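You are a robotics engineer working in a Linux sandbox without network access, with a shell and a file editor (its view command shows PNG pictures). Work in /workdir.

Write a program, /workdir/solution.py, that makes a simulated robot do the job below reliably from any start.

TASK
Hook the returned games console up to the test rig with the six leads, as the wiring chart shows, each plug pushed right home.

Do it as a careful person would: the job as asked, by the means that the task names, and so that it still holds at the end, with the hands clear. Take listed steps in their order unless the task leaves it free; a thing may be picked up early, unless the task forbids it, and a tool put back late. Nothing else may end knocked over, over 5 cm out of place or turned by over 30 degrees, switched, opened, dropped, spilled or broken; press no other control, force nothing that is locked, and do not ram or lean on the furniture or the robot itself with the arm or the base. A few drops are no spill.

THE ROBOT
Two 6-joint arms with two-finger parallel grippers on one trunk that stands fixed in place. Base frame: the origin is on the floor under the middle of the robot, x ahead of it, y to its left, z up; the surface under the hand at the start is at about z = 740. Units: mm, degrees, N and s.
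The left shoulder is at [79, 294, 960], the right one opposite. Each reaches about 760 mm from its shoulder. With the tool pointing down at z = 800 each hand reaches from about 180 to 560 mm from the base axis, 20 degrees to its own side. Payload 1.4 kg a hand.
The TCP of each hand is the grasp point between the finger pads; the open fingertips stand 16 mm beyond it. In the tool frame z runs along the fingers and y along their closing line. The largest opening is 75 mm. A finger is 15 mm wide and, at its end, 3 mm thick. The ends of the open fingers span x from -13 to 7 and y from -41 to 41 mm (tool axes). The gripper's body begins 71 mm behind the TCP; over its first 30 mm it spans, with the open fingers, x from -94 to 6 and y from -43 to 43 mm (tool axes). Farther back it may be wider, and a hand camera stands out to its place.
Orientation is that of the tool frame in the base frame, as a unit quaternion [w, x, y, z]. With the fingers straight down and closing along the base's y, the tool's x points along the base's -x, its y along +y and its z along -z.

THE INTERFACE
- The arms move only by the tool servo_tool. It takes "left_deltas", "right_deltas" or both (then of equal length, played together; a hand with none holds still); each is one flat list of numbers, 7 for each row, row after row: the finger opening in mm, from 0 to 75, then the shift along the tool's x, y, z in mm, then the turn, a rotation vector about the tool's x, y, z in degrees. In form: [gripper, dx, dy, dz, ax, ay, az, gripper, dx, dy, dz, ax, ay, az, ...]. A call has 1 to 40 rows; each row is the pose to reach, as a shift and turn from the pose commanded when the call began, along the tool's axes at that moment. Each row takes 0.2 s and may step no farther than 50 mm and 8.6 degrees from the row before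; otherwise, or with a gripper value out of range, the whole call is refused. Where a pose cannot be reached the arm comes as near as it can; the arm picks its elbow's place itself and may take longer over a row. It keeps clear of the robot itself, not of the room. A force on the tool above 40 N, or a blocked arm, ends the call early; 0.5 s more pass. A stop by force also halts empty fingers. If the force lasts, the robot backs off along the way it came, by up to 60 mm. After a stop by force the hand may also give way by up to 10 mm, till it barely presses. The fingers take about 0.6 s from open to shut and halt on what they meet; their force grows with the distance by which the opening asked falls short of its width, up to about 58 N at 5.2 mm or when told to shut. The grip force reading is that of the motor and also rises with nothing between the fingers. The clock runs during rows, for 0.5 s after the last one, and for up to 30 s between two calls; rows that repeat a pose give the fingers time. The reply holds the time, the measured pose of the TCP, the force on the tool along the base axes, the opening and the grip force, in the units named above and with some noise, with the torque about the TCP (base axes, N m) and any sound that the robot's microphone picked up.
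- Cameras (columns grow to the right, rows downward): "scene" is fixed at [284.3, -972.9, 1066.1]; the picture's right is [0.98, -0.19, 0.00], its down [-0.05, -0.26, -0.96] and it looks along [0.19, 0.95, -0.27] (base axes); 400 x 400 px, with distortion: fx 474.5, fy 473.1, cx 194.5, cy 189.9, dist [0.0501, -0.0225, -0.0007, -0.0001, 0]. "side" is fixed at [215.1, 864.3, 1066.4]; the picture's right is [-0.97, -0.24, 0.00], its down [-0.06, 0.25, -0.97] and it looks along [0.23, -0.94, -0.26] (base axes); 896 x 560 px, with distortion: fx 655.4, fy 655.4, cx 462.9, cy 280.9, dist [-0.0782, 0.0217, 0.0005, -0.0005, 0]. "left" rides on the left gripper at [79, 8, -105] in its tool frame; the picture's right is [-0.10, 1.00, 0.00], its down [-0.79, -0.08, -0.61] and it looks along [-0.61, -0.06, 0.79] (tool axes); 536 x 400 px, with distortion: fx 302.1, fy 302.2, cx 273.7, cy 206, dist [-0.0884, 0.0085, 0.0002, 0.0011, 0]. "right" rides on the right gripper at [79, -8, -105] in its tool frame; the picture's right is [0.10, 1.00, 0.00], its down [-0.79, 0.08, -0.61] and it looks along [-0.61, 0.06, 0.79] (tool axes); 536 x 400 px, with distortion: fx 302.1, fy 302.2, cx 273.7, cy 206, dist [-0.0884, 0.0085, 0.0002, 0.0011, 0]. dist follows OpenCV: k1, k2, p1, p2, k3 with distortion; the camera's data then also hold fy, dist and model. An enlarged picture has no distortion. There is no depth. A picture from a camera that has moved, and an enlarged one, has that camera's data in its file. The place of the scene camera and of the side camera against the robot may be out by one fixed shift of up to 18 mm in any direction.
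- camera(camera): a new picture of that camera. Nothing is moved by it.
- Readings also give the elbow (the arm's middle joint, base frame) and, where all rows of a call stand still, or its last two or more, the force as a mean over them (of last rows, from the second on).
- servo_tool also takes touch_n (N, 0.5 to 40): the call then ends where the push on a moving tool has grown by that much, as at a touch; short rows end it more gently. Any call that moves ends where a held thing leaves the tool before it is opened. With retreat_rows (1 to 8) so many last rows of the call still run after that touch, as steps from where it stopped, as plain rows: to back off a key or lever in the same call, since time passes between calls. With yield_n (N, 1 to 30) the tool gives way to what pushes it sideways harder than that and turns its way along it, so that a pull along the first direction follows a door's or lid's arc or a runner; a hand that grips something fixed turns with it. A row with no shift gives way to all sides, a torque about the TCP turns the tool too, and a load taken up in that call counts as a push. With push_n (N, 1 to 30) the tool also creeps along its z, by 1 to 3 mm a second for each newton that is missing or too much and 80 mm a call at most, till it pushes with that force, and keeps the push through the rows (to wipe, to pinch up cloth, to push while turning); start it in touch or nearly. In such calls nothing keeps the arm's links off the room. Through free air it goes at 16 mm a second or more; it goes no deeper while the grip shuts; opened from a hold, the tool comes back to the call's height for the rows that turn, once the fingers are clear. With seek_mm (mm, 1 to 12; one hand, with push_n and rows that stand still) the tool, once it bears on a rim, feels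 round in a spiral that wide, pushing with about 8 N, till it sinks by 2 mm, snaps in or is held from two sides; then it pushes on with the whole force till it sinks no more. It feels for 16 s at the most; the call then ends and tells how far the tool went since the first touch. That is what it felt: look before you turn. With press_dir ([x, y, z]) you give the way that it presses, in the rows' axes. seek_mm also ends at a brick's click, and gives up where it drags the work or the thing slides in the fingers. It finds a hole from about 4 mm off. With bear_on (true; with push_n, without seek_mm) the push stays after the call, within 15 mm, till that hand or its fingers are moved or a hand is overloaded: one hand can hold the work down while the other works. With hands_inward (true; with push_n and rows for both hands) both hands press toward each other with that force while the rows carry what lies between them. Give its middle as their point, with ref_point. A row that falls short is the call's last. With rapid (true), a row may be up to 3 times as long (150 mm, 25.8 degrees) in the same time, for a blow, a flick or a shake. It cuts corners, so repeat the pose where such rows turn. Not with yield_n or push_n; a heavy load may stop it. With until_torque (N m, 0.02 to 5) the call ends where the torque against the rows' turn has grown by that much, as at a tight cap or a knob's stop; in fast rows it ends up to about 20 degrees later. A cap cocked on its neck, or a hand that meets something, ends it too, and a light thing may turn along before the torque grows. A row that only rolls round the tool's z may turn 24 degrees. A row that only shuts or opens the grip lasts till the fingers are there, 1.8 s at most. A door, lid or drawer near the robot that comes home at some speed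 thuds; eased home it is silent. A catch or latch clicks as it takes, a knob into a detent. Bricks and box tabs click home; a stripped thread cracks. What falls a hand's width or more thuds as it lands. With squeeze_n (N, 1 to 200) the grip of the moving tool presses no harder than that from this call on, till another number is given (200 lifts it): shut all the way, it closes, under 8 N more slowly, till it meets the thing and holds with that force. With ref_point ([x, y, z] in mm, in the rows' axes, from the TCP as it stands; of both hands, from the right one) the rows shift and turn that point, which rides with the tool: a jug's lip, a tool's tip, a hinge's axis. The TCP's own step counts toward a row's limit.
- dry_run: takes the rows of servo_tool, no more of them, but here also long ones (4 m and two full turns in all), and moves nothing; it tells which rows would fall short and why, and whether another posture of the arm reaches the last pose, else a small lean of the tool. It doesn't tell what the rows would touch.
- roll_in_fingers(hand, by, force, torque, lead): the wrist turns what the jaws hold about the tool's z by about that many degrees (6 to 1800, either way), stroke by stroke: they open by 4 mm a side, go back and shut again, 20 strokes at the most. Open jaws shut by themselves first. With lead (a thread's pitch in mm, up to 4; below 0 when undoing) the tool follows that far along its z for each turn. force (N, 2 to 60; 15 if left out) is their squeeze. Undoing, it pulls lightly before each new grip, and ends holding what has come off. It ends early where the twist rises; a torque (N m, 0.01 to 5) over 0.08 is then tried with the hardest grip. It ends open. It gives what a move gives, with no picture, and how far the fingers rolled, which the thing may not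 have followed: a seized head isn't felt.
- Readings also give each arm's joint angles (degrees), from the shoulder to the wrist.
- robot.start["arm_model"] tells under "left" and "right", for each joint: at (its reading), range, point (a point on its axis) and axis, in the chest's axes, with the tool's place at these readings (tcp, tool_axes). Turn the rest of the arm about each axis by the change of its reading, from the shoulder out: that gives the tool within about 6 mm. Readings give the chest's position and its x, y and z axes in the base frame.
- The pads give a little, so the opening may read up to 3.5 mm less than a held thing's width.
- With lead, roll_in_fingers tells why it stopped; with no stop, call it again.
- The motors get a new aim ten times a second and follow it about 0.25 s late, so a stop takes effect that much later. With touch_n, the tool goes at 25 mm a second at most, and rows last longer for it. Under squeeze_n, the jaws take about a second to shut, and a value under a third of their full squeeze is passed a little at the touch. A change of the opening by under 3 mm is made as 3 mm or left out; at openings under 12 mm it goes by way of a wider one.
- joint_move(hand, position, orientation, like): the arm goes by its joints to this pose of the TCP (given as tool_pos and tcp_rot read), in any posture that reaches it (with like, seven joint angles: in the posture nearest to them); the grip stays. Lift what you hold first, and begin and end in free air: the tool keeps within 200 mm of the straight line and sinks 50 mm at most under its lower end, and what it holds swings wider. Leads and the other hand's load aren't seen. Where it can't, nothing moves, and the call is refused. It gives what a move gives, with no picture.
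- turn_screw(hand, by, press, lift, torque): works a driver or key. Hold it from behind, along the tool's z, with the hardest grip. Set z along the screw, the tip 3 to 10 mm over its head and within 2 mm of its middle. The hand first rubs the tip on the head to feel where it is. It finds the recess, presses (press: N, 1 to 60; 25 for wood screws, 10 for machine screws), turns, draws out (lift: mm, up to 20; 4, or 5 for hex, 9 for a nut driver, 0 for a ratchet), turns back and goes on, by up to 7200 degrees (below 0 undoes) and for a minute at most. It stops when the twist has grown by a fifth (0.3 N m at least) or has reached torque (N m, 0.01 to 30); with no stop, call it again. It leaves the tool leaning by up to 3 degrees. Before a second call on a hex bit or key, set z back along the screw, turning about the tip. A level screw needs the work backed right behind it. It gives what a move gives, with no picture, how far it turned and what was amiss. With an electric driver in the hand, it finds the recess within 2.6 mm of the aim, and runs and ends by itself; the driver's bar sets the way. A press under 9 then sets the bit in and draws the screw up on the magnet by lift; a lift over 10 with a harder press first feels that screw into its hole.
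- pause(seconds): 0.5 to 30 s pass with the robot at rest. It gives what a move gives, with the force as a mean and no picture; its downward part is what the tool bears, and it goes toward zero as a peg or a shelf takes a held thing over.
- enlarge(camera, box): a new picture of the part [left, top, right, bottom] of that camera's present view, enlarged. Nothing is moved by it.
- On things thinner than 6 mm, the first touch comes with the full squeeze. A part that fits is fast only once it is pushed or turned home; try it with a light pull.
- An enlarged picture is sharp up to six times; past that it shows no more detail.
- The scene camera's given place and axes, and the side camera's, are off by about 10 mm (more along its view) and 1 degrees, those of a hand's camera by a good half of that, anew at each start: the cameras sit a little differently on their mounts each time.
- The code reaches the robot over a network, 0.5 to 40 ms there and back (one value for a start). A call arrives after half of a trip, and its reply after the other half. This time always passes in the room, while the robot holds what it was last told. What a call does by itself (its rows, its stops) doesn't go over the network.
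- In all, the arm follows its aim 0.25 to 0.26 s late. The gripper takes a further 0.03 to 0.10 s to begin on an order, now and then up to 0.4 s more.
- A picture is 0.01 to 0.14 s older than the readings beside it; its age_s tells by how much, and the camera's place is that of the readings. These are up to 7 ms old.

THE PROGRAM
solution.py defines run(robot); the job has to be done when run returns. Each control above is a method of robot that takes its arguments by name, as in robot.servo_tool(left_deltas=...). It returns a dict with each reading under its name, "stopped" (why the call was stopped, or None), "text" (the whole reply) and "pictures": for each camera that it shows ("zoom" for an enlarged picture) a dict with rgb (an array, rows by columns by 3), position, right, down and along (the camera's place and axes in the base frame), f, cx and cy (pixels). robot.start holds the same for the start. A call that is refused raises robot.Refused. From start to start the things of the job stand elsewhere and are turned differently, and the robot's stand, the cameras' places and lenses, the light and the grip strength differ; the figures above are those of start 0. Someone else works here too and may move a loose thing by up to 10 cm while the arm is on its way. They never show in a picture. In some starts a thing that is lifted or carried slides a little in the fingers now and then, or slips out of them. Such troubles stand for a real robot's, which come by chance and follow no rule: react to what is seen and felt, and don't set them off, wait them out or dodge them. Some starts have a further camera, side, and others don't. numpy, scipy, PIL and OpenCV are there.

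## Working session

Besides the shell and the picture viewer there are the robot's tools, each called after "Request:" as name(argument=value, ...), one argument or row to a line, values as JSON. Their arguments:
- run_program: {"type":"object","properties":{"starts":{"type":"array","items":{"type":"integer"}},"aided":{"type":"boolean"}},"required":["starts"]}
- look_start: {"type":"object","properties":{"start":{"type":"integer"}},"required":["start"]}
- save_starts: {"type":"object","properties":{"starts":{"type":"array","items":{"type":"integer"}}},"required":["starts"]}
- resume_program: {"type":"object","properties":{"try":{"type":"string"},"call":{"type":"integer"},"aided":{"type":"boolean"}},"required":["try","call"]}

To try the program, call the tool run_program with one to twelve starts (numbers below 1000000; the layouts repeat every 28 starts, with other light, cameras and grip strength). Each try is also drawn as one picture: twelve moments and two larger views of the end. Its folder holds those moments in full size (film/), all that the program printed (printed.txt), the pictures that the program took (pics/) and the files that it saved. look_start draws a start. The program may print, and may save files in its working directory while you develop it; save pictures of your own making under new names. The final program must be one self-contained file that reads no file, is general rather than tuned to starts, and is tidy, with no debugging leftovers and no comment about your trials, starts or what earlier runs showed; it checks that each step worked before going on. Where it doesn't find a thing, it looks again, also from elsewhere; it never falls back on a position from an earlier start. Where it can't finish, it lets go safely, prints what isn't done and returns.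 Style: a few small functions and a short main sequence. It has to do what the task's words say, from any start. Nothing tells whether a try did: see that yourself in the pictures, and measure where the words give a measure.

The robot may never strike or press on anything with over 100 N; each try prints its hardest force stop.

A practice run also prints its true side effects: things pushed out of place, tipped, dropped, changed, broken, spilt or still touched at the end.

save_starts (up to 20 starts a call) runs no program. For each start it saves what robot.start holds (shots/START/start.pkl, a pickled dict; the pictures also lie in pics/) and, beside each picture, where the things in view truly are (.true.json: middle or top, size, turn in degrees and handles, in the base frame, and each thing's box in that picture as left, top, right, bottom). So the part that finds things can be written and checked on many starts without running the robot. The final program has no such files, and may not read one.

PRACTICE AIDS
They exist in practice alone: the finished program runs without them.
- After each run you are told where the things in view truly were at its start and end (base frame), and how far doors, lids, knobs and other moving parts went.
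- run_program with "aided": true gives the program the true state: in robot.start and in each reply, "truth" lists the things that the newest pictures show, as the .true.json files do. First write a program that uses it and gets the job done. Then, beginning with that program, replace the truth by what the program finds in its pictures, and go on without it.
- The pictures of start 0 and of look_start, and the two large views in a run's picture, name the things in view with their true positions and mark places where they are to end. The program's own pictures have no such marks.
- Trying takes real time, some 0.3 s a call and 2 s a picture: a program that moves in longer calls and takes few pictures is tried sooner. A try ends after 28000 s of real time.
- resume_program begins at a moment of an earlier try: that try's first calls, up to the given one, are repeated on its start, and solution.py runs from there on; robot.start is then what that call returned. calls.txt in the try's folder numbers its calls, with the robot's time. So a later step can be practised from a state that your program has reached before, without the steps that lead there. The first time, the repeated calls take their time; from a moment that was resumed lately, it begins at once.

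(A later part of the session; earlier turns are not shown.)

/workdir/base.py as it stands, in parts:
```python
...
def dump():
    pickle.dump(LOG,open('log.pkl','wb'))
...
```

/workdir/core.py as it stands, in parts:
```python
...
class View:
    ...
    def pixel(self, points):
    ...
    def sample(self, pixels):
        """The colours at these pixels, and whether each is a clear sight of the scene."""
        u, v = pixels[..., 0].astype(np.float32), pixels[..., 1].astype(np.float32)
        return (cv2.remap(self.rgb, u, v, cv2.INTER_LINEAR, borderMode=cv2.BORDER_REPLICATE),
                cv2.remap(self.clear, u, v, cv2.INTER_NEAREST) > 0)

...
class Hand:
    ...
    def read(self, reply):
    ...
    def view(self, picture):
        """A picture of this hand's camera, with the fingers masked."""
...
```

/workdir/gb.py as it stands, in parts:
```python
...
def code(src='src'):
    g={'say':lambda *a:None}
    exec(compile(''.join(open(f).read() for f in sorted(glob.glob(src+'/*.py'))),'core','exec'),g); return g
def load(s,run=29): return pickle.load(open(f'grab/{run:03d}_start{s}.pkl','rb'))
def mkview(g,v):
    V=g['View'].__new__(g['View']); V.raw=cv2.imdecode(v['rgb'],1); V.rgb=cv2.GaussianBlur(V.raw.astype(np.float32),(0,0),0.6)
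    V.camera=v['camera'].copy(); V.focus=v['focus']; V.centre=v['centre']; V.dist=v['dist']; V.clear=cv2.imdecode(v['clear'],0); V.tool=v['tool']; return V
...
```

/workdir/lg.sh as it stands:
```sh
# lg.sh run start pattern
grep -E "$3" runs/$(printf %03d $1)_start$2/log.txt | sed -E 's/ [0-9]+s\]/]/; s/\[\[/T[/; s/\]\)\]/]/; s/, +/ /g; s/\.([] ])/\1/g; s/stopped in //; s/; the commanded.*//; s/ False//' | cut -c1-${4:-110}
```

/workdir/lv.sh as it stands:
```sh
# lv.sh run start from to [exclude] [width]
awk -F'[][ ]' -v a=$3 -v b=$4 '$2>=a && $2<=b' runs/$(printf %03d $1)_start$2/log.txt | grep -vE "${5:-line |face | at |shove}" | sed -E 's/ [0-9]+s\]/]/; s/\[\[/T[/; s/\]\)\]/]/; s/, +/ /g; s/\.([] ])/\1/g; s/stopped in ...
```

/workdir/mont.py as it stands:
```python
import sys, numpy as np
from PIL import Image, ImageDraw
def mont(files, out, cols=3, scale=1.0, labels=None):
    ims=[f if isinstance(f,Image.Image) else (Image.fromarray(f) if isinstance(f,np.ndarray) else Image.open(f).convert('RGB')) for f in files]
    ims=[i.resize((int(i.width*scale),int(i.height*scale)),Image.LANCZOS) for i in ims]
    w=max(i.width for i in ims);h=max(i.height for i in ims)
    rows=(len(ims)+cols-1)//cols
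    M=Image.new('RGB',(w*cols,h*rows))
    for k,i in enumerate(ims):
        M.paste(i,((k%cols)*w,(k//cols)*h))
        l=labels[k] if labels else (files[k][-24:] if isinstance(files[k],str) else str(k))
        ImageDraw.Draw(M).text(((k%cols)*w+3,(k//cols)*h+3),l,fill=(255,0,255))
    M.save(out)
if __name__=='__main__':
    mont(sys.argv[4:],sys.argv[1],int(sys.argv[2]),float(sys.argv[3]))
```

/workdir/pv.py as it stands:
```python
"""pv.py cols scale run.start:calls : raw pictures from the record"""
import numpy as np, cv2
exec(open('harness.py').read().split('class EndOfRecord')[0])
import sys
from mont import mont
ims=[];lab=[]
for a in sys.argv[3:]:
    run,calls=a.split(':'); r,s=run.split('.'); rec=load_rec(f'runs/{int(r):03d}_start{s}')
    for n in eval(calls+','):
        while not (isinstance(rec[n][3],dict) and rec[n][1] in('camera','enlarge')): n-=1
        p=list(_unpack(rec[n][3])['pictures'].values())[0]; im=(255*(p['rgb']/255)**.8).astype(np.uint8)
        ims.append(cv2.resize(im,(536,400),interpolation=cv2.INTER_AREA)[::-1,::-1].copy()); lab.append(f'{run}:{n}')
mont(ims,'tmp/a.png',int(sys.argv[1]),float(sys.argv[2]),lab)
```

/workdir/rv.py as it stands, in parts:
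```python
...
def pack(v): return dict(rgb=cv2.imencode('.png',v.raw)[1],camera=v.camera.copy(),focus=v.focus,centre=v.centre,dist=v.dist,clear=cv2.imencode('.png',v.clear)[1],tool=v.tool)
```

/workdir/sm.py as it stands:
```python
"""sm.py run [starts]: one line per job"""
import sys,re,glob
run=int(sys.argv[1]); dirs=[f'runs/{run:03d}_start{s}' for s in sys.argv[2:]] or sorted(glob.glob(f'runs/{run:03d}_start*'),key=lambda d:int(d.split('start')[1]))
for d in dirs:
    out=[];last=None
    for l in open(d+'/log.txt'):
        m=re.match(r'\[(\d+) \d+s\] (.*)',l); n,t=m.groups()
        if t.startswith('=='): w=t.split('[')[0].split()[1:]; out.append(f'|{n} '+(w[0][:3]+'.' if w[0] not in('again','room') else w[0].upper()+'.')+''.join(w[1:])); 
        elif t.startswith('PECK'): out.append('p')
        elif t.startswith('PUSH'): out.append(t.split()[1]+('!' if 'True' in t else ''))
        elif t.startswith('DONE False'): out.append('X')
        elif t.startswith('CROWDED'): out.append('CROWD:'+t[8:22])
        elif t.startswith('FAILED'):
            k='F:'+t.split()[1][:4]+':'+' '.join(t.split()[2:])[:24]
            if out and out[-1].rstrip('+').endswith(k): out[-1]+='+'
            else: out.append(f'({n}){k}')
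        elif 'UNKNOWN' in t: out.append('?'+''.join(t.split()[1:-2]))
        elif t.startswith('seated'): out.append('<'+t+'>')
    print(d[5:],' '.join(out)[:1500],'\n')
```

Request:
run_program(
  starts=[113,114,116,118,119,121,122,125,127,132,135,139],
  aided=true,
)

```text
start 113: the program ran to its end; ended at 1218 s after 932 calls; force stops 0; side effects: none; picture: runs/041_start113/film.png
truly, at the start (base frame, mm): black lead middle [390.0, 245.0, 742.0]; black plug middle [398.0, 453.0, 746.0], turned -3.0 degrees; black plug middle [380.0, 36.0, 746.0], turned -180.0 degrees; red lead middle [493.0, 202.0, 742.0]; red plug middle [500.0, 409.0, 746.0], turned -2.0 degrees; red plug middle [487.0, -6.0, 746.0], turned 178.0 degrees; green lead middle [392.0, 174.0, 744.0]; green plug middle [358.0, 338.0, 746.0], turned 10.0 degrees; green plug middle [429.0, 11.0, 746.0], turned -168.0 degrees; white lead middle [352.0, -210.0, 742.0]; white plug middle [345.0, -47.0, 745.0], turned 3.0 degrees; white plug middle [359.0, -374.0, 745.0], turned -177.0 degrees; blue lead middle [482.0, -342.0, 742.0]; blue plug middle [471.0, -134.0, 745.0], turned 3.0 degrees; blue plug middle [494.0, -550.0, 745.0], turned -177.0 degrees; yellow lead middle [395.0, -248.0, 742.0]
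truly, at the end (base frame, mm): black lead middle [440.0, 219.0, 762.0]; black plug middle [519.0, 367.0, 774.0], turned -90.0 degrees; black plug middle [520.0, 72.0, 774.0], turned -91.0 degrees; red lead middle [423.0, 141.0, 754.0]; red plug middle [517.0, 262.0, 774.0], turned -90.0 degrees; red plug middle [519.0, 26.0, 773.0], turned -90.0 degrees; green lead middle [449.0, 84.0, 763.0]; green plug middle [523.0, 187.0, 774.0], turned -90.0 degrees; green plug middle [524.0, -20.0, 774.0], turned -90.0 degrees; white lead middle [443.0, -162.0, 761.0]; white plug middle [520.0, -67.0, 774.0], turned -88.0 degrees; white plug middle [518.0, -255.0, 774.0], turned -90.0 degrees; blue lead middle [426.0, -235.0, 754.0]; blue plug middle [520.0, -112.0, 774.0], turned -90.0 degrees; blue plug middle [518.0, -355.0, 774.0], turned -90.0 degrees; yellow lead middle [441.0, -308.0, 763.0]
[890 1158s] seated 12
[932 1218s] seated 12

start 114: the program ran to its end; ended at 1296 s after 939 calls; force stops 0; side effects: none; picture: runs/041_start114/film.png
truly, at the start (base frame, mm): black lead middle [381.0, 168.0, 742.0]; black plug middle [348.0, 375.0, 746.0], turned 9.0 degrees; black plug middle [413.0, -38.0, 746.0], turned -171.0 degrees; red lead middle [488.0, 165.0, 742.0]; red plug middle [495.0, 372.0, 746.0], turned -2.0 degrees; red plug middle [480.0, -42.0, 746.0], turned 178.0 degrees; green lead middle [336.0, 98.0, 743.0]; green plug middle [323.0, 265.0, 746.0], turned 6.0 degrees; green plug middle [334.0, -70.0, 746.0], turned 176.0 degrees; white lead middle [445.0, -338.0, 742.0]; white plug middle [445.0, -175.0, 745.0], turned 0.0 degrees; white plug middle [445.0, -501.0, 745.0], turned 180.0 degrees; blue lead middle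 [495.0, -358.0, 742.0]; blue plug middle [486.0, -150.0, 745.0], turned 3.0 degrees; blue plug middle [505.0, -567.0, 745.0], turned -177.0 degrees; yellow lead middle [354.0, -326.0, 742.0]
truly, at the end (base frame, mm): black lead middle [441.0, 168.0, 761.0]; black plug middle [519.0, 317.0, 774.0], turned -89.0 degrees; black plug middle [520.0, 19.0, 774.0], turned -91.0 degrees; red lead middle [424.0, 91.0, 754.0]; red plug middle [517.0, 212.0, 774.0], turned -90.0 degrees; red plug middle [519.0, -27.0, 773.0], turned -91.0 degrees; green lead middle [450.0, 33.0, 766.0]; green plug middle [523.0, 137.0, 774.0], turned -90.0 degrees; green plug middle [524.0, -73.0, 774.0], turned -91.0 degrees; white lead middle [443.0, -215.0, 761.0]; white plug middle [520.0, -120.0, 774.0], turned -88.0 degrees; white plug middle [518.0, -305.0, 774.0], turned -90.0 degrees; blue lead middle [425.0, -286.0, 754.0]; blue plug middle [520.0, -166.0, 773.0], turned -90.0 degrees; blue plug middle [518.0, -405.0, 774.0], turned -90.0 degrees; yellow lead middle [440.0, -360.0, 762.0]
[897 1235s] seated 12
[939 1296s] seated 12

start 116: the program ran to its end; ended at 1249 s after 938 calls; force stops 0; side effects: none; picture: runs/041_start116/film.png
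truly, at the start (base frame, mm): black lead middle [349.0, 18.0, 742.0]; black plug middle [386.0, 223.0, 746.0], turned -10.0 degrees; black plug middle [312.0, -188.0, 746.0], turned 170.0 degrees; red lead middle [485.0, 141.0, 742.0]; red plug middle [491.0, 348.0, 746.0], turned -2.0 degrees; red plug middle [478.0, -67.0, 746.0], turned 178.0 degrees; green lead middle [406.0, 120.0, 743.0]; green plug middle [425.0, 287.0, 746.0], turned -7.0 degrees; green plug middle [386.0, -47.0, 746.0], turned 173.0 degrees; white lead middle [378.0, -389.0, 742.0]; white plug middle [378.0, -225.0, 745.0], turned 0.0 degrees; white plug middle [378.0, -552.0, 745.0], turned -180.0 degrees; blue lead middle [483.0, -430.0, 742.0]; blue plug middle [473.0, -221.0, 745.0], turned 3.0 degrees; blue plug middle [493.0, -638.0, 745.0], turned -177.0 degrees; yellow lead middle [323.0, -297.0, 744.0]
truly, at the end (base frame, mm): black lead middle [441.0, 119.0, 763.0]; black plug middle [519.0, 267.0, 774.0], turned -89.0 degrees; black plug middle [520.0, -31.0, 774.0], turned -90.0 degrees; red lead middle [425.0, 41.0, 754.0]; red plug middle [517.0, 162.0, 774.0], turned -90.0 degrees; red plug middle [518.0, -78.0, 773.0], turned -87.0 degrees; green lead middle [450.0, -18.0, 762.0]; green plug middle [523.0, 87.0, 774.0], turned -90.0 degrees; green plug middle [524.0, -123.0, 774.0], turned -91.0 degrees; white lead middle [443.0, -264.0, 761.0]; white plug middle [520.0, -169.0, 774.0], turned -89.0 degrees; white plug middle [518.0, -355.0, 774.0], turned -90.0 degrees; blue lead middle [425.0, -335.0, 754.0]; blue plug middle [520.0, -215.0, 774.0], turned -90.0 degrees; blue plug middle [518.0, -455.0, 774.0], turned -90.0 degrees; yellow lead middle [440.0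, -409.0, 762.0]
[896 1189s] seated 12
[938 1249s] seated 12

start 118: the program ran to its end; ended at 1346 s after 990 calls; force stops 0; side effects: none; picture: runs/041_start118/film.png
truly, at the start (base frame, mm): black lead middle [326.0, 152.0, 742.0]; black plug middle [280.0, 353.0, 746.0], turned 11.0 degrees; black plug middle [374.0, -49.0, 746.0], turned -174.0 degrees; red lead middle [487.0, 211.0, 742.0]; red plug middle [495.0, 418.0, 746.0], turned -2.0 degrees; red plug middle [478.0, 3.0, 746.0], turned 178.0 degrees; green lead middle [316.0, 61.0, 744.0]; green plug middle [378.0, 217.0, 746.0], turned -21.0 degrees; green plug middle [250.0, -93.0, 746.0], turned 157.0 degrees; white lead middle [445.0, -288.0, 742.0]; white plug middle [445.0, -125.0, 745.0], turned 0.0 degrees; white plug middle [445.0, -451.0, 745.0], turned 180.0 degrees; blue lead middle [491.0, -309.0, 742.0]; blue plug middle [488.0, -100.0, 745.0], turned 1.0 degrees; blue plug middle [495.0, -517.0, 745.0], turned -179.0 degrees; yellow lead middle [352.0, -300.0, 742.0]
truly, at the end (base frame, mm): black lead middle [440.0, 219.0, 762.0]; black plug middle [519.0, 367.0, 774.0], turned -89.0 degrees; black plug middle [520.0, 72.0, 774.0], turned -91.0 degrees; red lead middle [424.0, 145.0, 754.0]; red plug middle [517.0, 262.0, 774.0], turned -90.0 degrees; red plug middle [519.0, 25.0, 774.0], turned -90.0 degrees; green lead middle [450.0, 82.0, 763.0]; green plug middle [523.0, 187.0, 774.0], turned -90.0 degrees; green plug middle [524.0, -20.0, 774.0], turned -90.0 degrees; white lead middle [443.0, -163.0, 761.0]; white plug middle [520.0, -67.0, 774.0], turned -87.0 degrees; white plug middle [518.0, -255.0, 774.0], turned -91.0 degrees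; blue lead middle [424.0, -234.0, 754.0]; blue plug middle [519.0, -113.0, 773.0], turned -89.0 degrees; blue plug middle [517.0, -354.0, 773.0], turned -92.0 degrees; yellow lead middle [441.0, -308.0, 762.0]
[948 1288s] seated 12
[990 1346s] seated 12

start 119: the program ran to its end; ended at 1297 s after 929 calls; force stops 0; side effects: none; picture: runs/041_start119/film.png
truly, at the start (base frame, mm): black lead middle [393.0, 290.0, 743.0]; black plug middle [441.0, 493.0, 746.0], turned -13.0 degrees; black plug middle [342.0, 88.0, 747.0], turned 165.0 degrees; red lead middle [366.0, 189.0, 742.0]; red plug middle [362.0, 397.0, 746.0], turned 1.0 degrees; red plug middle [371.0, -18.0, 746.0], turned 180.0 degrees; green lead middle [446.0, 227.0, 743.0]; green plug middle [461.0, 395.0, 746.0], turned -5.0 degrees; green plug middle [431.0, 60.0, 746.0], turned 175.0 degrees; white lead middle [344.0, -181.0, 742.0]; white plug middle [316.0, -20.0, 745.0], turned 10.0 degrees; white plug middle [372.0, -342.0, 745.0], turned -170.0 degrees; blue lead middle [458.0, -240.0, 743.0]; blue plug middle [445.0, -33.0, 745.0], turned 6.0 degrees; blue plug middle [424.0, -440.0, 745.0], turned 157.0 degrees; yellow lead middle [468.0, -327.0, 742.0]
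truly, at the end (base frame, mm): black lead middle [436.0, 278.0, 755.0]; black plug middle [519.0, 417.0, 774.0], turned -90.0 degrees; black plug middle [520.0, 136.0, 774.0], turned -91.0 degrees; red lead middle [421.0, 197.0, 755.0]; red plug middle [517.0, 312.0, 774.0], turned -90.0 degrees; red plug middle [519.0, 89.0, 773.0], turned -90.0 degrees; green lead middle [447.0, 142.0, 758.0]; green plug middle [523.0, 237.0, 774.0], turned -90.0 degrees; green plug middle [524.0, 43.0, 774.0], turned -90.0 degrees; white lead middle [447.0, -105.0, 765.0]; white plug middle [520.0, -3.0, 774.0], turned -88.0 degrees; white plug middle [518.0, -205.0, 774.0], turned -90.0 degrees; blue lead middle [429.0, -175.0, 755.0]; blue plug middle [520.0, -49.0, 774.0], turned -88.0 degrees; blue plug middle [518.0, -305.0, 774.0], turned -90.0 degrees; yellow lead middle [451.0, -250.0, 756.0]
[887 1237s] seated 12
[929 1297s] seated 12

start 121: the program ran to its end; ended at 1436 s after 1074 calls; force stops 6, the hardest at 48 N; side effects: none; picture: runs/041_start121/film.png
truly, at the start (base frame, mm): black lead middle [349.0, 215.0, 742.0]; black plug middle [400.0, 417.0, 746.0], turned -16.0 degrees; black plug middle [305.0, 11.0, 746.0], turned 167.0 degrees; red lead middle [507.0, 195.0, 742.0]; red plug middle [506.0, 403.0, 746.0], turned 0.0 degrees; red plug middle [507.0, -12.0, 746.0], turned -180.0 degrees; green lead middle [366.0, 176.0, 744.0]; green plug middle [335.0, 341.0, 747.0], turned 18.0 degrees; green plug middle [373.0, 9.0, 746.0], turned -178.0 degrees; white lead middle [351.0, -226.0, 742.0]; white plug middle [354.0, -63.0, 745.0], turned -1.0 degrees; white plug middle [348.0, -390.0, 745.0], turned 179.0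 degrees; blue lead middle [403.0, -286.0, 744.0]; blue plug middle [453.0, -86.0, 745.0], turned -20.0 degrees; blue plug middle [357.0, -488.0, 745.0], turned 165.0 degrees; yellow lead middle [404.0, -283.0, 743.0]
truly, at the end (base frame, mm): black lead middle [439.0, 221.0, 762.0]; black plug middle [518.0, 367.0, 774.0], turned -90.0 degrees; black plug middle [520.0, 75.0, 774.0], turned -91.0 degrees; red lead middle [423.0, 142.0, 754.0]; red plug middle [517.0, 262.0, 774.0], turned -90.0 degrees; red plug middle [519.0, 28.0, 773.0], turned -90.0 degrees; green lead middle [449.0, 87.0, 763.0]; green plug middle [523.0, 187.0, 774.0], turned -90.0 degrees; green plug middle [524.0, -18.0, 774.0], turned -90.0 degrees; white lead middle [444.0, -162.0, 762.0]; white plug middle [519.0, -65.0, 774.0], turned -87.0 degrees; white plug middle [519.0, -255.0, 774.0], turned -90.0 degrees; blue lead middle [425.0, -233.0, 755.0]; blue plug middle [519.0, -111.0, 773.0], turned -86.0 degrees; blue plug middle [519.0, -355.0, 774.0], turned -90.0 degrees; yellow lead middle [443.0, -305.0, 760.0]
[1032 1376s] seated 12
[1074 1436s] seated 12

start 122: the program ran to its end; ended at 1243 s after 932 calls; force stops 0; side effects: none; picture: runs/041_start122/film.png
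truly, at the start (base frame, mm): black lead middle [345.0, 245.0, 742.0]; black plug middle [356.0, 454.0, 746.0], turned -3.0 degrees; black plug middle [335.0, 37.0, 746.0], turned 177.0 degrees; red lead middle [492.0, 256.0, 742.0]; red plug middle [499.0, 463.0, 746.0], turned -2.0 degrees; red plug middle [485.0, 48.0, 746.0], turned 178.0 degrees; green lead middle [433.0, 214.0, 743.0]; green plug middle [440.0, 382.0, 746.0], turned -2.0 degrees; green plug middle [426.0, 46.0, 746.0], turned 178.0 degrees; white lead middle [347.0, -212.0, 742.0]; white plug middle [335.0, -49.0, 745.0], turned 4.0 degrees; white plug middle [359.0, -375.0, 745.0], turned -176.0 degrees; blue lead middle [501.0, -290.0, 742.0]; blue plug middle [478.0, -83.0, 745.0], turned 7.0 degrees; blue plug middle [525.0, -497.0, 745.0], turned -173.0 degrees; yellow lead middle [443.0, -263.0, 742.0]
truly, at the end (base frame, mm): black lead middle [440.0, 270.0, 761.0]; black plug middle [519.0, 417.0, 774.0], turned -90.0 degrees; black plug middle [520.0, 123.0, 774.0], turned -92.0 degrees; red lead middle [424.0, 195.0, 753.0]; red plug middle [517.0, 312.0, 773.0], turned -90.0 degrees; red plug middle [519.0, 76.0, 773.0], turned -90.0 degrees; green lead middle [449.0, 134.0, 762.0]; green plug middle [523.0, 237.0, 774.0], turned -90.0 degrees; green plug middle [524.0, 30.0, 774.0], turned -90.0 degrees; white lead middle [444.0, -112.0, 765.0]; white plug middle [520.0, -16.0, 774.0], turned -89.0 degrees; white plug middle [518.0, -205.0, 774.0], turned -89.0 degrees; blue lead middle [424.0, -180.0, 754.0]; blue plug middle [519.0, -63.0, 773.0], turned -87.0 degrees; blue plug middle [518.0, -303.0, 774.0], turned -94.0 degrees; yellow lead middle [442.0, -257.0,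 762.0]
[890 1181s] seated 12
[932 1243s] seated 12

start 125: the program ran to its end; ended at 2642 s after 1700 calls; force stops 1, the hardest at 40 N; side effects: rig yellow lead b is still touched; picture: runs/041_start125/film.png
truly, at the start (base frame, mm): black lead middle [341.0, 207.0, 742.0]; black plug middle [399.0, 407.0, 746.0], turned -16.0 degrees; black plug middle [281.0, 7.0, 746.0], turned 162.0 degrees; red lead middle [480.0, 252.0, 742.0]; red plug middle [480.0, 460.0, 746.0], turned 0.0 degrees; red plug middle [480.0, 45.0, 746.0], turned -180.0 degrees; green lead middle [445.0, 252.0, 743.0]; green plug middle [445.0, 420.0, 746.0], turned 0.0 degrees; green plug middle [445.0, 84.0, 746.0], turned -180.0 degrees; white lead middle [323.0, -162.0, 744.0]; white plug middle [312.0, 1.0, 746.0], turned 5.0 degrees; white plug middle [321.0, -326.0, 745.0], turned 177.0 degrees; blue lead middle [466.0, -239.0, 742.0]; blue plug middle [444.0, -32.0, 745.0], turned 6.0 degrees; blue plug middle [487.0, -447.0, 745.0], turned -174.0 degrees; yellow lead middle [292.0, -128.0, 742.0]
truly, at the end (base frame, mm): black lead middle [439.0, 273.0, 762.0]; black plug middle [518.0, 417.0, 774.0], turned -89.0 degrees; black plug middle [519.0, 123.0, 774.0], turned -95.0 degrees; red lead middle [421.0, 196.0, 754.0]; red plug middle [517.0, 312.0, 774.0], turned -90.0 degrees; red plug middle [515.0, 76.0, 773.0], turned -92.0 degrees; green lead middle [446.0, 136.0, 762.0]; green plug middle [523.0, 237.0, 774.0], turned -90.0 degrees; green plug middle [519.0, 30.0, 774.0], turned -93.0 degrees; white lead middle [440.0, -111.0, 765.0]; white plug middle [512.0, -16.0, 774.0], turned -92.0 degrees; white plug middle [518.0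, -205.0, 774.0], turned -90.0 degrees; blue lead middle [420.0, -182.0, 755.0]; blue plug middle [510.0, -63.0, 773.0], turned -89.0 degrees; blue plug middle [519.0, -305.0, 774.0], turned -90.0 degrees; yellow lead middle [380.0, -276.0, 751.0]
[1701 2642s] seated? budget

start 127: the program ran to its end; ended at 1316 s after 973 calls; force stops 0; side effects: none; picture: runs/041_start127/film.png
truly, at the start (base frame, mm): black lead middle [393.0, 211.0, 742.0]; black plug middle [375.0, 419.0, 746.0], turned 5.0 degrees; black plug middle [411.0, 3.0, 746.0], turned -175.0 degrees; red lead middle [497.0, 243.0, 742.0]; red plug middle [492.0, 450.0, 746.0], turned 1.0 degrees; red plug middle [502.0, 35.0, 746.0], turned -179.0 degrees; green lead middle [359.0, 142.0, 743.0]; green plug middle [345.0, 309.0, 746.0], turned 5.0 degrees; green plug middle [374.0, -25.0, 746.0], turned -175.0 degrees; white lead middle [331.0, -238.0, 742.0]; white plug middle [321.0, -75.0, 745.0], turned 4.0 degrees; white plug middle [341.0, -401.0, 745.0], turned -176.0 degrees; blue lead middle [469.0, -283.0, 742.0]; blue plug middle [455.0, -75.0, 745.0], turned 4.0 degrees; blue plug middle [482.0, -491.0, 745.0], turned -176.0 degrees; yellow lead middle [417.0, -324.0, 742.0]
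truly, at the end (base frame, mm): black lead middle [437.0, 224.0, 760.0]; black plug middle [518.0, 367.0, 774.0], turned -89.0 degrees; black plug middle [520.0, 80.0, 774.0], turned -91.0 degrees; red lead middle [422.0, 146.0, 754.0]; red plug middle [517.0, 262.0, 774.0], turned -90.0 degrees; red plug middle [519.0, 34.0, 773.0], turned -91.0 degrees; green lead middle [447.0, 89.0, 765.0]; green plug middle [523.0, 187.0, 774.0], turned -90.0 degrees; green plug middle [524.0, -12.0, 774.0], turned -90.0 degrees; white lead middle [445.0, -157.0, 764.0]; white plug middle [520.0, -59.0, 774.0], turned -89.0 degrees; white plug middle [519.0, -255.0, 774.0], turned -90.0 degrees; blue lead middle [428.0, -227.0, 755.0]; blue plug middle [520.0, -105.0, 774.0], turned -89.0 degrees; blue plug middle [519.0, -355.0, 774.0], turned -90.0 degrees; yellow lead middle [445.0, -304.0, 761.0]
[931 1259s] seated 12
[973 1316s] seated 12

start 132: the program ran to its end; ended at 1359 s after 1046 calls; force stops 0; side effects: none; picture: runs/041_start132/film.png
truly, at the start (base frame, mm): black lead middle [378.0, 137.0, 742.0]; black plug middle [376.0, 346.0, 746.0], turned 0.0 degrees; black plug middle [379.0, -72.0, 746.0], turned -180.0 degrees; red lead middle [500.0, 99.0, 742.0]; red plug middle [500.0, 307.0, 746.0], turned 0.0 degrees; red plug middle [499.0, -108.0, 746.0], turned 180.0 degrees; green lead middle [445.0, 74.0, 743.0]; green plug middle [460.0, 241.0, 746.0], turned -5.0 degrees; green plug middle [431.0, -94.0, 746.0], turned 175.0 degrees; white lead middle [316.0, -313.0, 742.0]; white plug middle [354.0, -154.0, 745.0], turned -14.0 degrees; white plug middle [278.0, -472.0, 745.0], turned 166.0 degrees; blue lead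 middle [458.0, -391.0, 742.0]; blue plug middle [448.0, -183.0, 745.0], turned 3.0 degrees; blue plug middle [469.0, -600.0, 745.0], turned -177.0 degrees; yellow lead middle [412.0, -385.0, 742.0]
truly, at the end (base frame, mm): black lead middle [438.0, 121.0, 764.0]; black plug middle [517.0, 267.0, 774.0], turned -90.0 degrees; black plug middle [520.0, -25.0, 774.0], turned -91.0 degrees; red lead middle [423.0, 43.0, 755.0]; red plug middle [517.0, 162.0, 774.0], turned -90.0 degrees; red plug middle [519.0, -72.0, 773.0], turned -90.0 degrees; green lead middle [449.0, -14.0, 764.0]; green plug middle [523.0, 87.0, 774.0], turned -90.0 degrees; green plug middle [524.0, -117.0, 774.0], turned -91.0 degrees; white lead middle [443.0, -262.0, 765.0]; white plug middle [520.0, -164.0, 774.0], turned -88.0 degrees; white plug middle [518.0, -355.0, 774.0], turned -90.0 degrees; blue lead middle [427.0, -330.0, 755.0]; blue plug middle [520.0, -210.0, 774.0], turned -89.0 degrees; blue plug middle [518.0, -455.0, 774.0], turned -90.0 degrees; yellow lead middle [443.0, -406.0, 761.0]
[1004 1301s] seated 12
[1046 1360s] seated 12

start 135: the program ran to its end; ended at 1278 s after 957 calls; force stops 0; side effects: none; picture: runs/041_start135/film.png
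truly, at the start (base frame, mm): black lead middle [332.0, 192.0, 742.0]; black plug middle [379.0, 395.0, 746.0], turned -13.0 degrees; black plug middle [285.0, -12.0, 746.0], turned 167.0 degrees; red lead middle [477.0, 202.0, 742.0]; red plug middle [477.0, 410.0, 746.0], turned 0.0 degrees; red plug middle [476.0, -5.0, 746.0], turned 180.0 degrees; green lead middle [433.0, 197.0, 743.0]; green plug middle [429.0, 365.0, 746.0], turned 1.0 degrees; green plug middle [437.0, 29.0, 746.0], turned -179.0 degrees; white lead middle [440.0, -267.0, 742.0]; white plug middle [444.0, -104.0, 745.0], turned -1.0 degrees; white plug middle [436.0, -431.0, 745.0], turned 179.0 degrees; blue lead middle [493.0, -336.0, 742.0]; blue plug middle [482.0, -128.0, 745.0], turned 3.0 degrees; blue plug middle [504.0, -544.0, 745.0], turned -177.0 degrees; yellow lead middle [329.0, -219.0, 742.0]
truly, at the end (base frame, mm): black lead middle [443.0, 215.0, 762.0]; black plug middle [518.0, 367.0, 773.0], turned -90.0 degrees; black plug middle [520.0, 65.0, 774.0], turned -91.0 degrees; red lead middle [425.0, 141.0, 753.0]; red plug middle [517.0, 262.0, 774.0], turned -89.0 degrees; red plug middle [519.0, 18.0, 773.0], turned -90.0 degrees; green lead middle [451.0, 80.0, 763.0]; green plug middle [521.0, 187.0, 774.0], turned -89.0 degrees; green plug middle [524.0, -27.0, 774.0], turned -91.0 degrees; white lead middle [442.0, -166.0, 761.0]; white plug middle [520.0, -73.0, 774.0], turned -89.0 degrees; white plug middle [518.0, -255.0, 774.0], turned -90.0 degrees; blue lead middle [424.0, -238.0, 754.0]; blue plug middle [520.0, -119.0, 774.0], turned -90.0 degrees; blue plug middle [519.0, -355.0, 774.0], turned -90.0 degrees; yellow lead middle [438.0, -311.0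, 762.0]
[915 1220s] seated 12
[957 1278s] seated 12

start 139: the program ran to its end; ended at 1572 s after 1108 calls; force stops 0; side effects: none; picture: runs/041_start139/film.png
truly, at the start (base frame, mm): black lead middle [302.0, 130.0, 742.0]; black plug middle [311.0, 338.0, 746.0], turned -2.0 degrees; black plug middle [294.0, -79.0, 746.0], turned 179.0 degrees; red lead middle [494.0, 233.0, 742.0]; red plug middle [495.0, 441.0, 746.0], turned 0.0 degrees; red plug middle [493.0, 26.0, 746.0], turned 180.0 degrees; green lead middle [363.0, 131.0, 743.0]; green plug middle [379.0, 299.0, 746.0], turned -5.0 degrees; green plug middle [348.0, -36.0, 746.0], turned 175.0 degrees; white lead middle [445.0, -288.0, 742.0]; white plug middle [445.0, -124.0, 745.0], turned 0.0 degrees; white plug middle [445.0, -451.0, 745.0], turned -180.0 degrees; blue lead middle [494.0, -329.0, 742.0]; blue plug middle [490.0, -120.0, 745.0], turned 1.0 degrees; blue plug middle [498.0, -537.0, 745.0], turned -179.0 degrees; yellow lead middle [339.0, -189.0, 742.0]
truly, at the end (base frame, mm): black lead middle [440.0, 221.0, 763.0]; black plug middle [519.0, 367.0, 774.0], turned -90.0 degrees; black plug middle [520.0, 72.0, 774.0], turned -91.0 degrees; red lead middle [423.0, 145.0, 754.0]; red plug middle [517.0, 262.0, 774.0], turned -90.0 degrees; red plug middle [519.0, 26.0, 773.0], turned -90.0 degrees; green lead middle [449.0, 84.0, 762.0]; green plug middle [523.0, 187.0, 774.0], turned -90.0 degrees; green plug middle [524.0, -20.0, 774.0], turned -90.0 degrees; white lead middle [443.0, -162.0, 761.0]; white plug middle [520.0, -66.0, 774.0], turned -88.0 degrees; white plug middle [518.0, -255.0, 774.0], turned -90.0 degrees; blue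 lead middle [426.0, -234.0, 754.0]; blue plug middle [520.0, -112.0, 774.0], turned -90.0 degrees; blue plug middle [519.0, -355.0, 774.0], turned -90.0 degrees; yellow lead middle [441.0, -307.0, 762.0]
[1066 1510s] seated 12
[1108 1572s] seated 12
```

```bash
cd /workdir && python3 sm.py 41 125 121 135 139 132 118
```

```text
041_start125 |62 ROOM.red |105 gre.AUDIO p p p 15 p 15 p 15 X (236)F:find:no plug is seen there |241 gre.AUDIO p 15 p p p p p 15! |393 gre.AUDIOIN p p p p p p X |514 gre.AUDIOIN p p p p p p X |647 gre.AUDIOIN p p p p p p 15 21 27! |798 red.VIDEO p p p p 15 p 15 p 15 21! |940 red.VIDEOIN p 15 p 15 p p 15 X |1057 red.VIDEOIN p 15 p p 15 p p p 15 21! |1219 bla.DCOUT p 15 p p 15! |1314 bla.DCIN p 15 21! |1383 blu.USB2 p 15! |1447 blu.STICK p 15! |1528 whi.USB1 p 15 21! |1607 whi.DRIVE p 15 21! |1683 yel.NETIN <seated? budget> 

041_start121 |91 red.VIDEO CROWD:there is no ro |134 red.VIDEO p 15 21! |201 red.VIDEOIN p 15 21! |273 gre.AUDIOIN p 15! |337 gre.AUDIO p 15 21! |417 bla.DCIN p 15 21 27 33 39 X |488 AGAIN.DCIN8.62 15! (529)F:find:no plug is seen there++ (541)F:find:what lies there isn't th (541)F:conn:no loose plug is to be s |570 bla.DCOUT p 15! |634 blu.USB2 p 15 21! |701 blu.STICK p 15! |769 whi.USB1 p p 15 21! |855 whi.DRIVE p 15! |924 yel.NET p 15! |987 yel.NETIN p 15 21! <seated 12> <seated 12> 

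041_start135 |62 ROOM.red |105 gre.AUDIO p 15! |169 gre.AUDIOIN p 15! |244 red.VIDEO p 15 21 27! |316 red.VIDEOIN p 15 21! |397 bla.DCIN p 15! |460 bla.DCOUT p 15! |530 whi.USB1 p 15! |594 whi.DRIVE p 15! |668 blu.USB2 p 15 21! |738 blu.STICK p 15! |809 yel.NETIN p 15! |877 yel.NET p 15! <seated 12> <seated 12> 

041_start139 |91 whi.USB1 p 15! |156 whi.DRIVE p p p 15! |258 gre.AUDIO p 15! |331 gre.AUDIOIN p 15 21! |418 red.VIDEO p 15 21 27! |491 red.VIDEOIN p 15 21! |563 bla.DCOUT p 15! (620)F:find:what lies there isn't th+++ (629)F:conn:no loose plug is to be s (656)F:find:what lies there isn't th (659)F:find:no plug is seen there+ (665)F:find:what lies there isn't th (665)F:conn:no loose plug is to be s |697 bla.DCIN p 15 21! |772 blu.USB2 p p 15! |852 blu.STICK p 15 21! |929 yel.NETIN p p p 15! |1024 yel.NET p 15! <seated 12> <seated 12> 

041_start132 |91 red.VIDEO p 15 21! |156 red.VIDEOIN CROWD:something is i |203 red.VIDEOIN CROWD:something is i |251 red.VIDEOIN CROWD:something is i |298 red.VIDEOIN p 15! |367 gre.AUDIOIN p 15! |426 gre.AUDIO p 15! |499 bla.DCIN p 15 21! |568 bla.DCOUT p 15! |632 blu.USB2 p 15 21! |692 blu.STICK p 15! |763 yel.NET p 15 21! |829 yel.NETIN p 15! |901 whi.USB1 p 15 21! |966 whi.DRIVE p 15! <seated 12> <seated 12> 

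041_start118 |91 gre.AUDIO p 15 21! |158 gre.AUDIOIN p 15 21! |231 red.VIDEO p 15 21! |295 red.VIDEOIN p 15 21! |374 bla.DCIN p 15! |434 bla.DCOUT p 15 21! |506 whi.USB1 p p 15 21! |602 whi.DRIVE p 15 21! |676 blu.USB2 p 15 21! |747 blu.STICK p 15 21! |821 yel.NET p 15 21! |895 yel.NETIN p 15! <seated 12> <seated 12> 
```

```bash
cd /workdir && sh lg.sh 41 125 'camera roll' 170; sh lv.sh 41 125 105 236 'line|down' 170 | head -90; for s in 113 114 116 118 119 121 122 127 132 135 139; do sh lg.sh 41 $s 'camera roll' 170 | paste -sd' '; done
```

```text
[10] camera roll -0.09 [-0.5 4.7 -5.5]
[39] camera roll -0.0 [-2.6 7.7 -0.1]
[105] plug [446 84.5 744 ] -88.56 0 [0.5 0.2 0.2 -0.9 0 -0.2] 0.96
[105] == green AUDIO [446 84.5] -88.56
[105] plan AUDIO 25 0
[105] hold -4 (0 0 25) 44.01
[107] plug [447.8 82.4 744.3] -88.62 0 [2.2 1.7 0.4 -0.7 0.2 -0.1] 1.0
[110] width -1.0
[111] flat 0 1.0 1.02
[114] held [3.8 0 -0.7 0.3 2.3 0 ] 0.68 w -1.0
[115] face [-0.2 1.7 0.4 -0 0 0.1] 32
[117] face [-0 -0.7 -1.1 -0.1 -0.2 0 ] 31
[119] face [-0.6 -0.3 -0.1 -0 -0.1 -0 ] 31
[119] at [-10.2 0.4 7.4] T[489 32 783 -2 91]
[121] face [1.2 -0.1 0.4 -0.1 -0.2 0.2] 30
[121] TOUCH green [3 0.3 7.4] T[502 32 783 -3 91]
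[122] held [-0.5 0.1 0 -0.1 -1.5 0 ] 0.49 w -1.2
[122] held [4.1 0 -1.9 0.1 5.3 -0 ] 0.56 w -1.2
[128] face [-1.2 -0.8 -0.5 0.1 0.1 -0.2] 32
[128] at [-4.9 1.7 1.4] T[498 33 775 -2 90]
[133] face [-0 0.5 0.7 0 0.1 0 ] 32
[133] at [-6.7 -0.4 -1.3] T[496 31 773 -2 90]
[137] face [0.1 -0.2 -0.1 0 -0 0 ] 32
[137] at [-6.3 0.5 0.7] T[496 31 775 -2 90]
[142] face [-0.1 0.1 -0.4 -0 0 -0 ] 32
[142] at [-6.1 0.6 0.2] T[496 32 774 -2 90]
[144] face [4 0.2 1.3 -0.2 -0.4 0.6] 32
[145] held [-0 0.1 0.2 -0.1 -0.9 0 ] 0.48 w -1.2
[145] held [2.5 0 -1 0.1 1.8 0 ] 0.58 w -1.2
[145] PECK (0 0) [-0.7 0.3 0.9] T[502 32 775 -2 89]
[148] face [-3.8 -0.4 -1.1 0.2 0.3 -0.5] 31
[148] at [-6.4 0.2 9.9] T[496 31 784 -1 90]
[151] face [-0.1 0.3 0.3 -0 0.1 -0 ] 31
[151] at [-10.6 -0.2 7.1] T[492 31 781 -2 89]
[153] face [1.3 -0.3 0.6 -0 0 0.2] 31
[153] TOUCH green [-0.3 1.3 6.7] T[502 32 781 -2 88]
[154] held [-0 0.1 -0 -0.1 -0.3 0 ] 0.48 w -1.2
[154] held [2.3 0 -1.2 0.1 2.3 0 ] 0.63 w -1.2
[157] face [-0.8 -0.1 -0.4 -0 0 -0.2] 32
[157] at [-5.5 0.3 0.1] T[498 31 775 -2 89]
[159] face [3 0.3 0.9 -0.1 -0.3 0.5] 32
[160] held [0.2 0.1 -0.1 0 0.3 0 ] 0.54 w -1.2
[160] held [0.9 0.1 -0.3 -0.1 -0.1 0 ] 0.58 w -1.2
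[160] PECK (0 0) [0.3 0.8 -0.5] T[502 32 774 -2 88]
[166] face [-3.8 -0.7 -1.1 0.2 0.2 -0.5] 32
[166] at [-1.7 0.9 1.6] T[500 32 776 -1 89]
[170] face [0.4 0.5 0.1 -0.1 0.1 -0 ] 32
[170] at [-6.5 -0.5 1.5] T[495 31 776 -2 89]
[172] face [3.3 0.5 0.7 -0.2 -0.2 0.5] 32
[173] held [0.7 0 -0.4 0.2 2.3 0 ] 0.63 w -1.0
[173] PECK (0 1.4) [1.2 0.7 0.5] T[502 32 776 -3 89]
[174] shove 15 0 [-0.5 0.6 -0.6] False T[502 32 775 -3 90]
[175] face [-1.7 -0.2 -1.1 0 0.1 -0.2] 32
[175] PUSH 15 [1.2 0.8 0.5] False T[502 32 775 -3 90]
[181] face [-1.8 -0.4 -0.6 0.1 0.1 -0.4] 32
[181] at [-4.8 1 -1.7] T[496 32 773 -1 91]
[186] face [0 0.1 0.2 0 0 0 ] 32
[186] at [-5 -0.1 -0.8] T[496 31 773 -2 92]
[188] face [3.2 0.3 0.9 -0.2 -0.3 0.5] 32
[189] held [0.1 -0 -0 0.2 0.2 -0 ] 0.65 w -1.0
[189] PECK (0 -1.2) [0.9 0.3 -0.8] T[502 32 773 -2 91]
[190] shove 15 0 [-0.3 0.2 -0.8] False T[502 32 774 -2 90]
[191] face [-1.1 -0 -0.4 0.1 0.1 -0.2] 31
[191] PUSH 15 [0.8 0.2 -0.5] False T[502 32 774 -2 90]
[197] face [-1.9 -0.4 -0.7 0 0.1 -0.3] 31
[197] at [-4.7 2 -0.1] T[497 33 774 -1 92]
[200] face [-0.1 0.2 -0 0 0.1 -0 ] 32
[200] at [-6.1 0.9 -0.4] T[495 32 774 -2 91]
[202] face [3.3 -0 1.1 -0.2 -0.3 0.6] 32
[203] held [0.1 0 -0.2 -0.1 0.5 0 ] 0.74 w -1.0
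[203] PECK (1.2 0) [1.2 2.9 0.1] T[502 34 775 -2 91]
[204] shove 15 0 [-0.2 2.8 -0.7] False T[502 34 774 -2 90]
[205] face [-1.3 0.2 -0.5 0.1 0.1 -0.2] 32
[205] PUSH 15 [1.1 2.6 -0.3] False T[502 34 774 -2 90]
[206] DONE False [-0.9 2.1 -0.4]
[211] face [-2.1 -1.4 -0 0.2 0.7 -0.5] 37
[212] face [-0 0.1 0.2 0 -0.1 0 ] 17
[212] INSPECT AUDIO False empty 0.96
[214] face [-0 -0.7 -0.3 0.1 0 -0 ] 32
[215] face [0.2 0.8 0.2 -0 0 0 ] 13
[215] INSPECT AUDIO IN False empty 0.96
[233] green [(4.32 464 63 -45) (3.69 374 335 55) (1.22 329 287 80) (1.22 408 135 -45)]
[233] ends [(379.8428646675084) (180.07276171655352)] 40.41 28.14
[233] try green [207.4 320.9] 135.0
[233] hold -4 (12 -22 25) 252.09
[236] rolled 0.0 [0 -0 0 0 0 0] 0.0
[236] plug [207.4 320.9 743.7] 135.0 0 [0 -0 0 0 0 0] 0.0
[236] FAILED find_plug no plug is seen there
[236] try green [464.7 63.6] -45.0
[236] hold -4 (0 0 25) 42.73
[10] camera roll -0.43 [-7.3 2.9 0.7] [39] camera roll -0.0 [-1.6 0.8 8 ]
[10] camera roll -0.0 [5.4 1.8 -1.9] [39] camera roll 0.33 [-7.3 0.5 5.5]
[10] camera roll -0.38 [0.8 -6.1 -13 ] [39] camera roll -0.24 [-12.9 -3.9 6.6]
[10] camera roll -0.18 [-0.8 1.4 -1.5] [39] camera roll -0.55 [-1.4 -0.5 -7.2]
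[10] camera roll 0.26 [-3.7 -1.1 1 ] [39] camera roll -0.0 [4.4 0.1 7.2]
[10] camera roll -0.0 [-1.8 1.7 8.4] [39] camera roll -0.7 [1.5 2.6 1.5]
[10] camera roll 0.28 [8.3 3.5 -5.3] [39] camera roll -0.17 [-1.4 4.1 5.2]
[10] camera roll -0.17 [0.5 -3.1 6.3] [39] camera roll -0.0 [-0.5 1.2 -4.6]
[10] camera roll -0.26 [1.9 2.1 3.5] [39] camera roll 0.09 [0.1 -0.8 -4.3]
[10] camera roll 0.25 [0.2 -2.6 9.7] [39] camera roll -0.09 [1.8 5.5 -5.7]
[10] camera roll 0.43 [-2.8 4.2 2.5] [39] camera roll 0.26 [9.6 -1.7 4.9]
```

```bash
cd /workdir && python3 pv.py 3 1 41.125:4,6,8,107,115,117,130,135,140
```

```text
(no output)
```

View /workdir/tmp/a.png

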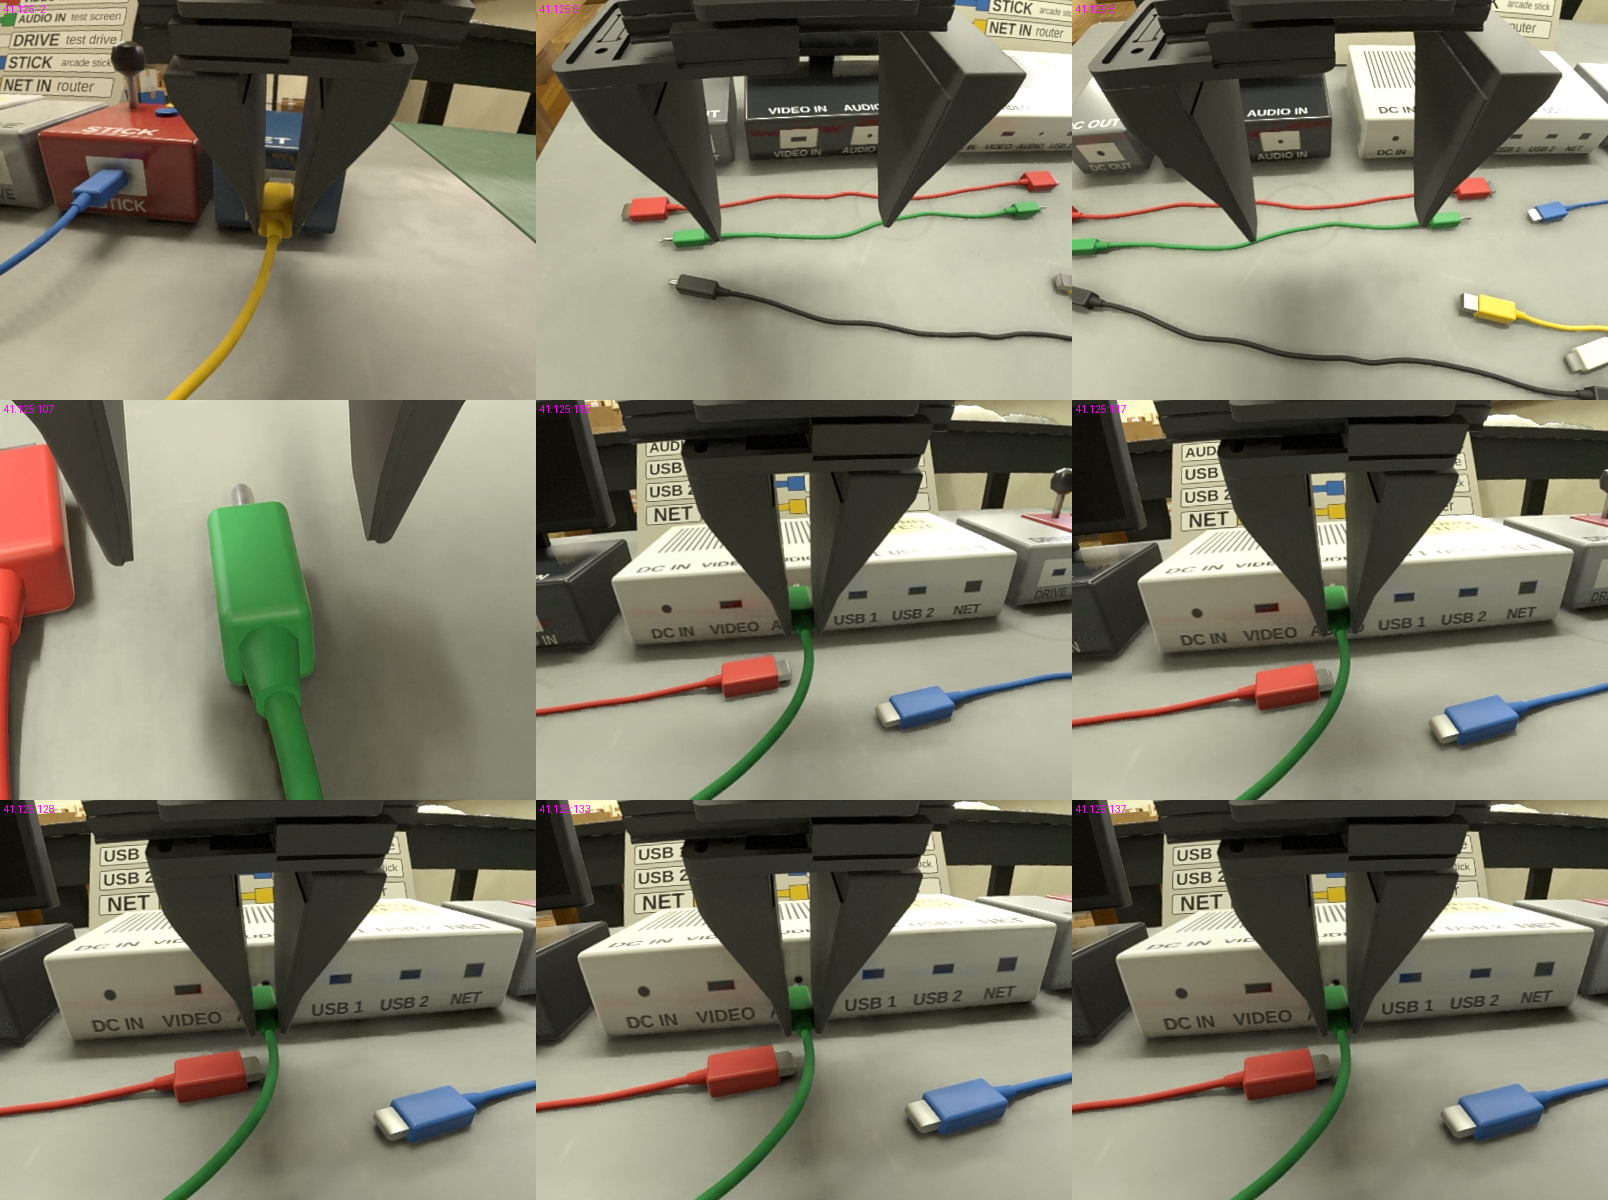

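```bash
cd /workdir && cat > t93.py <<'E'
import sys,glob,os,pickle,types
from gb import *; from rv import *
g=code(); out=[]
for d in sorted(sum((glob.glob(f'runs/{r:03d}*') for r in (29,34,35,37,38,39,41)),[])):
    rec=[]
    with open(d+'/rec_000.pkl','rb') as f:
        for k in range(70): rec.append(pickle.load(f))
    rec={e[0]:e for e in rec}
    robot=types.SimpleNamespace(start=H['_unpack'](rec[0][3]))
    log=[(int(l[1:].split()[0]),l.split('] ',1)[1].strip()) for l in open(f'{d}/log.txt') if l.startswith('[')]
    for side in('left','right'):
        h=g['Hand'](robot,side); ns=[n for n,e in rec.items() if e[1]=='camera' and e[2]['camera']==side][:3]; vs=[]
        for n in ns:
            h.read(rec[n-1][3]); p=H['_unpack'](rec[n][3])['pictures'][side]; v=h.view(p); v.raw=p['rgb']; vs.append(pack(v))
        out.append(dict(run=os.path.basename(d),side=side,views=vs,opening=h.opening,mount=h.told_mount))
pickle.dump(out,open('grab/tips.set','wb')); print(len(out))
E
python3 t93.py; cat > t94.py <<'E'
from gb import *
g=code(); S=pickle.load(open('grab/tips.set','rb'))
def image(e):
    views=[mkview(g,v) for v in e['views']]
    slopes, angles = g['grid'](np.arange(-0.42, 0.42, 0.001), np.radians(np.arange(24, 40, 0.05)))
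    rays = np.stack([-np.sin(angles), slopes, np.cos(angles)], -1)
    ims=[v.sample(v.pixel(v.eye + 99 * rays @ v.tool[:3, :3].T))[0] for v in views]
    return ims,slopes,angles
if __name__=='__main__':
    e=[e for e in S if e['run']=='041_start125' and e['side']=='left'][0]
    ims,_,_=image(e); im=np.max([i.mean(2) for i in ims],0); dark=im<(np.median(im)+np.percentile(im,2))/2
    mont([np.uint8(i) for i in ims]+[np.uint8(np.dstack([im]*3)),np.uint8(np.dstack([dark*255]*3))],'tmp/a.png',2,1)
E
python3 t94.py
```

```text
Traceback (most recent call last):
  File "/workdir/t93.py", line 7, in <module>
    for k in range(70): rec.append(pickle.load(f))
                                   ~~~~~~~~~~~^^^
EOFError: Ran out of input
Traceback (most recent call last):
  File "/workdir/t94.py", line 2, in <module>
    g=code(); S=pickle.load(open('grab/tips.set','rb'))
                            ~~~~^^^^^^^^^^^^^^^^^^^^^^
FileNotFoundError: [Errno 2] No such file or directory: 'grab/tips.set'
```

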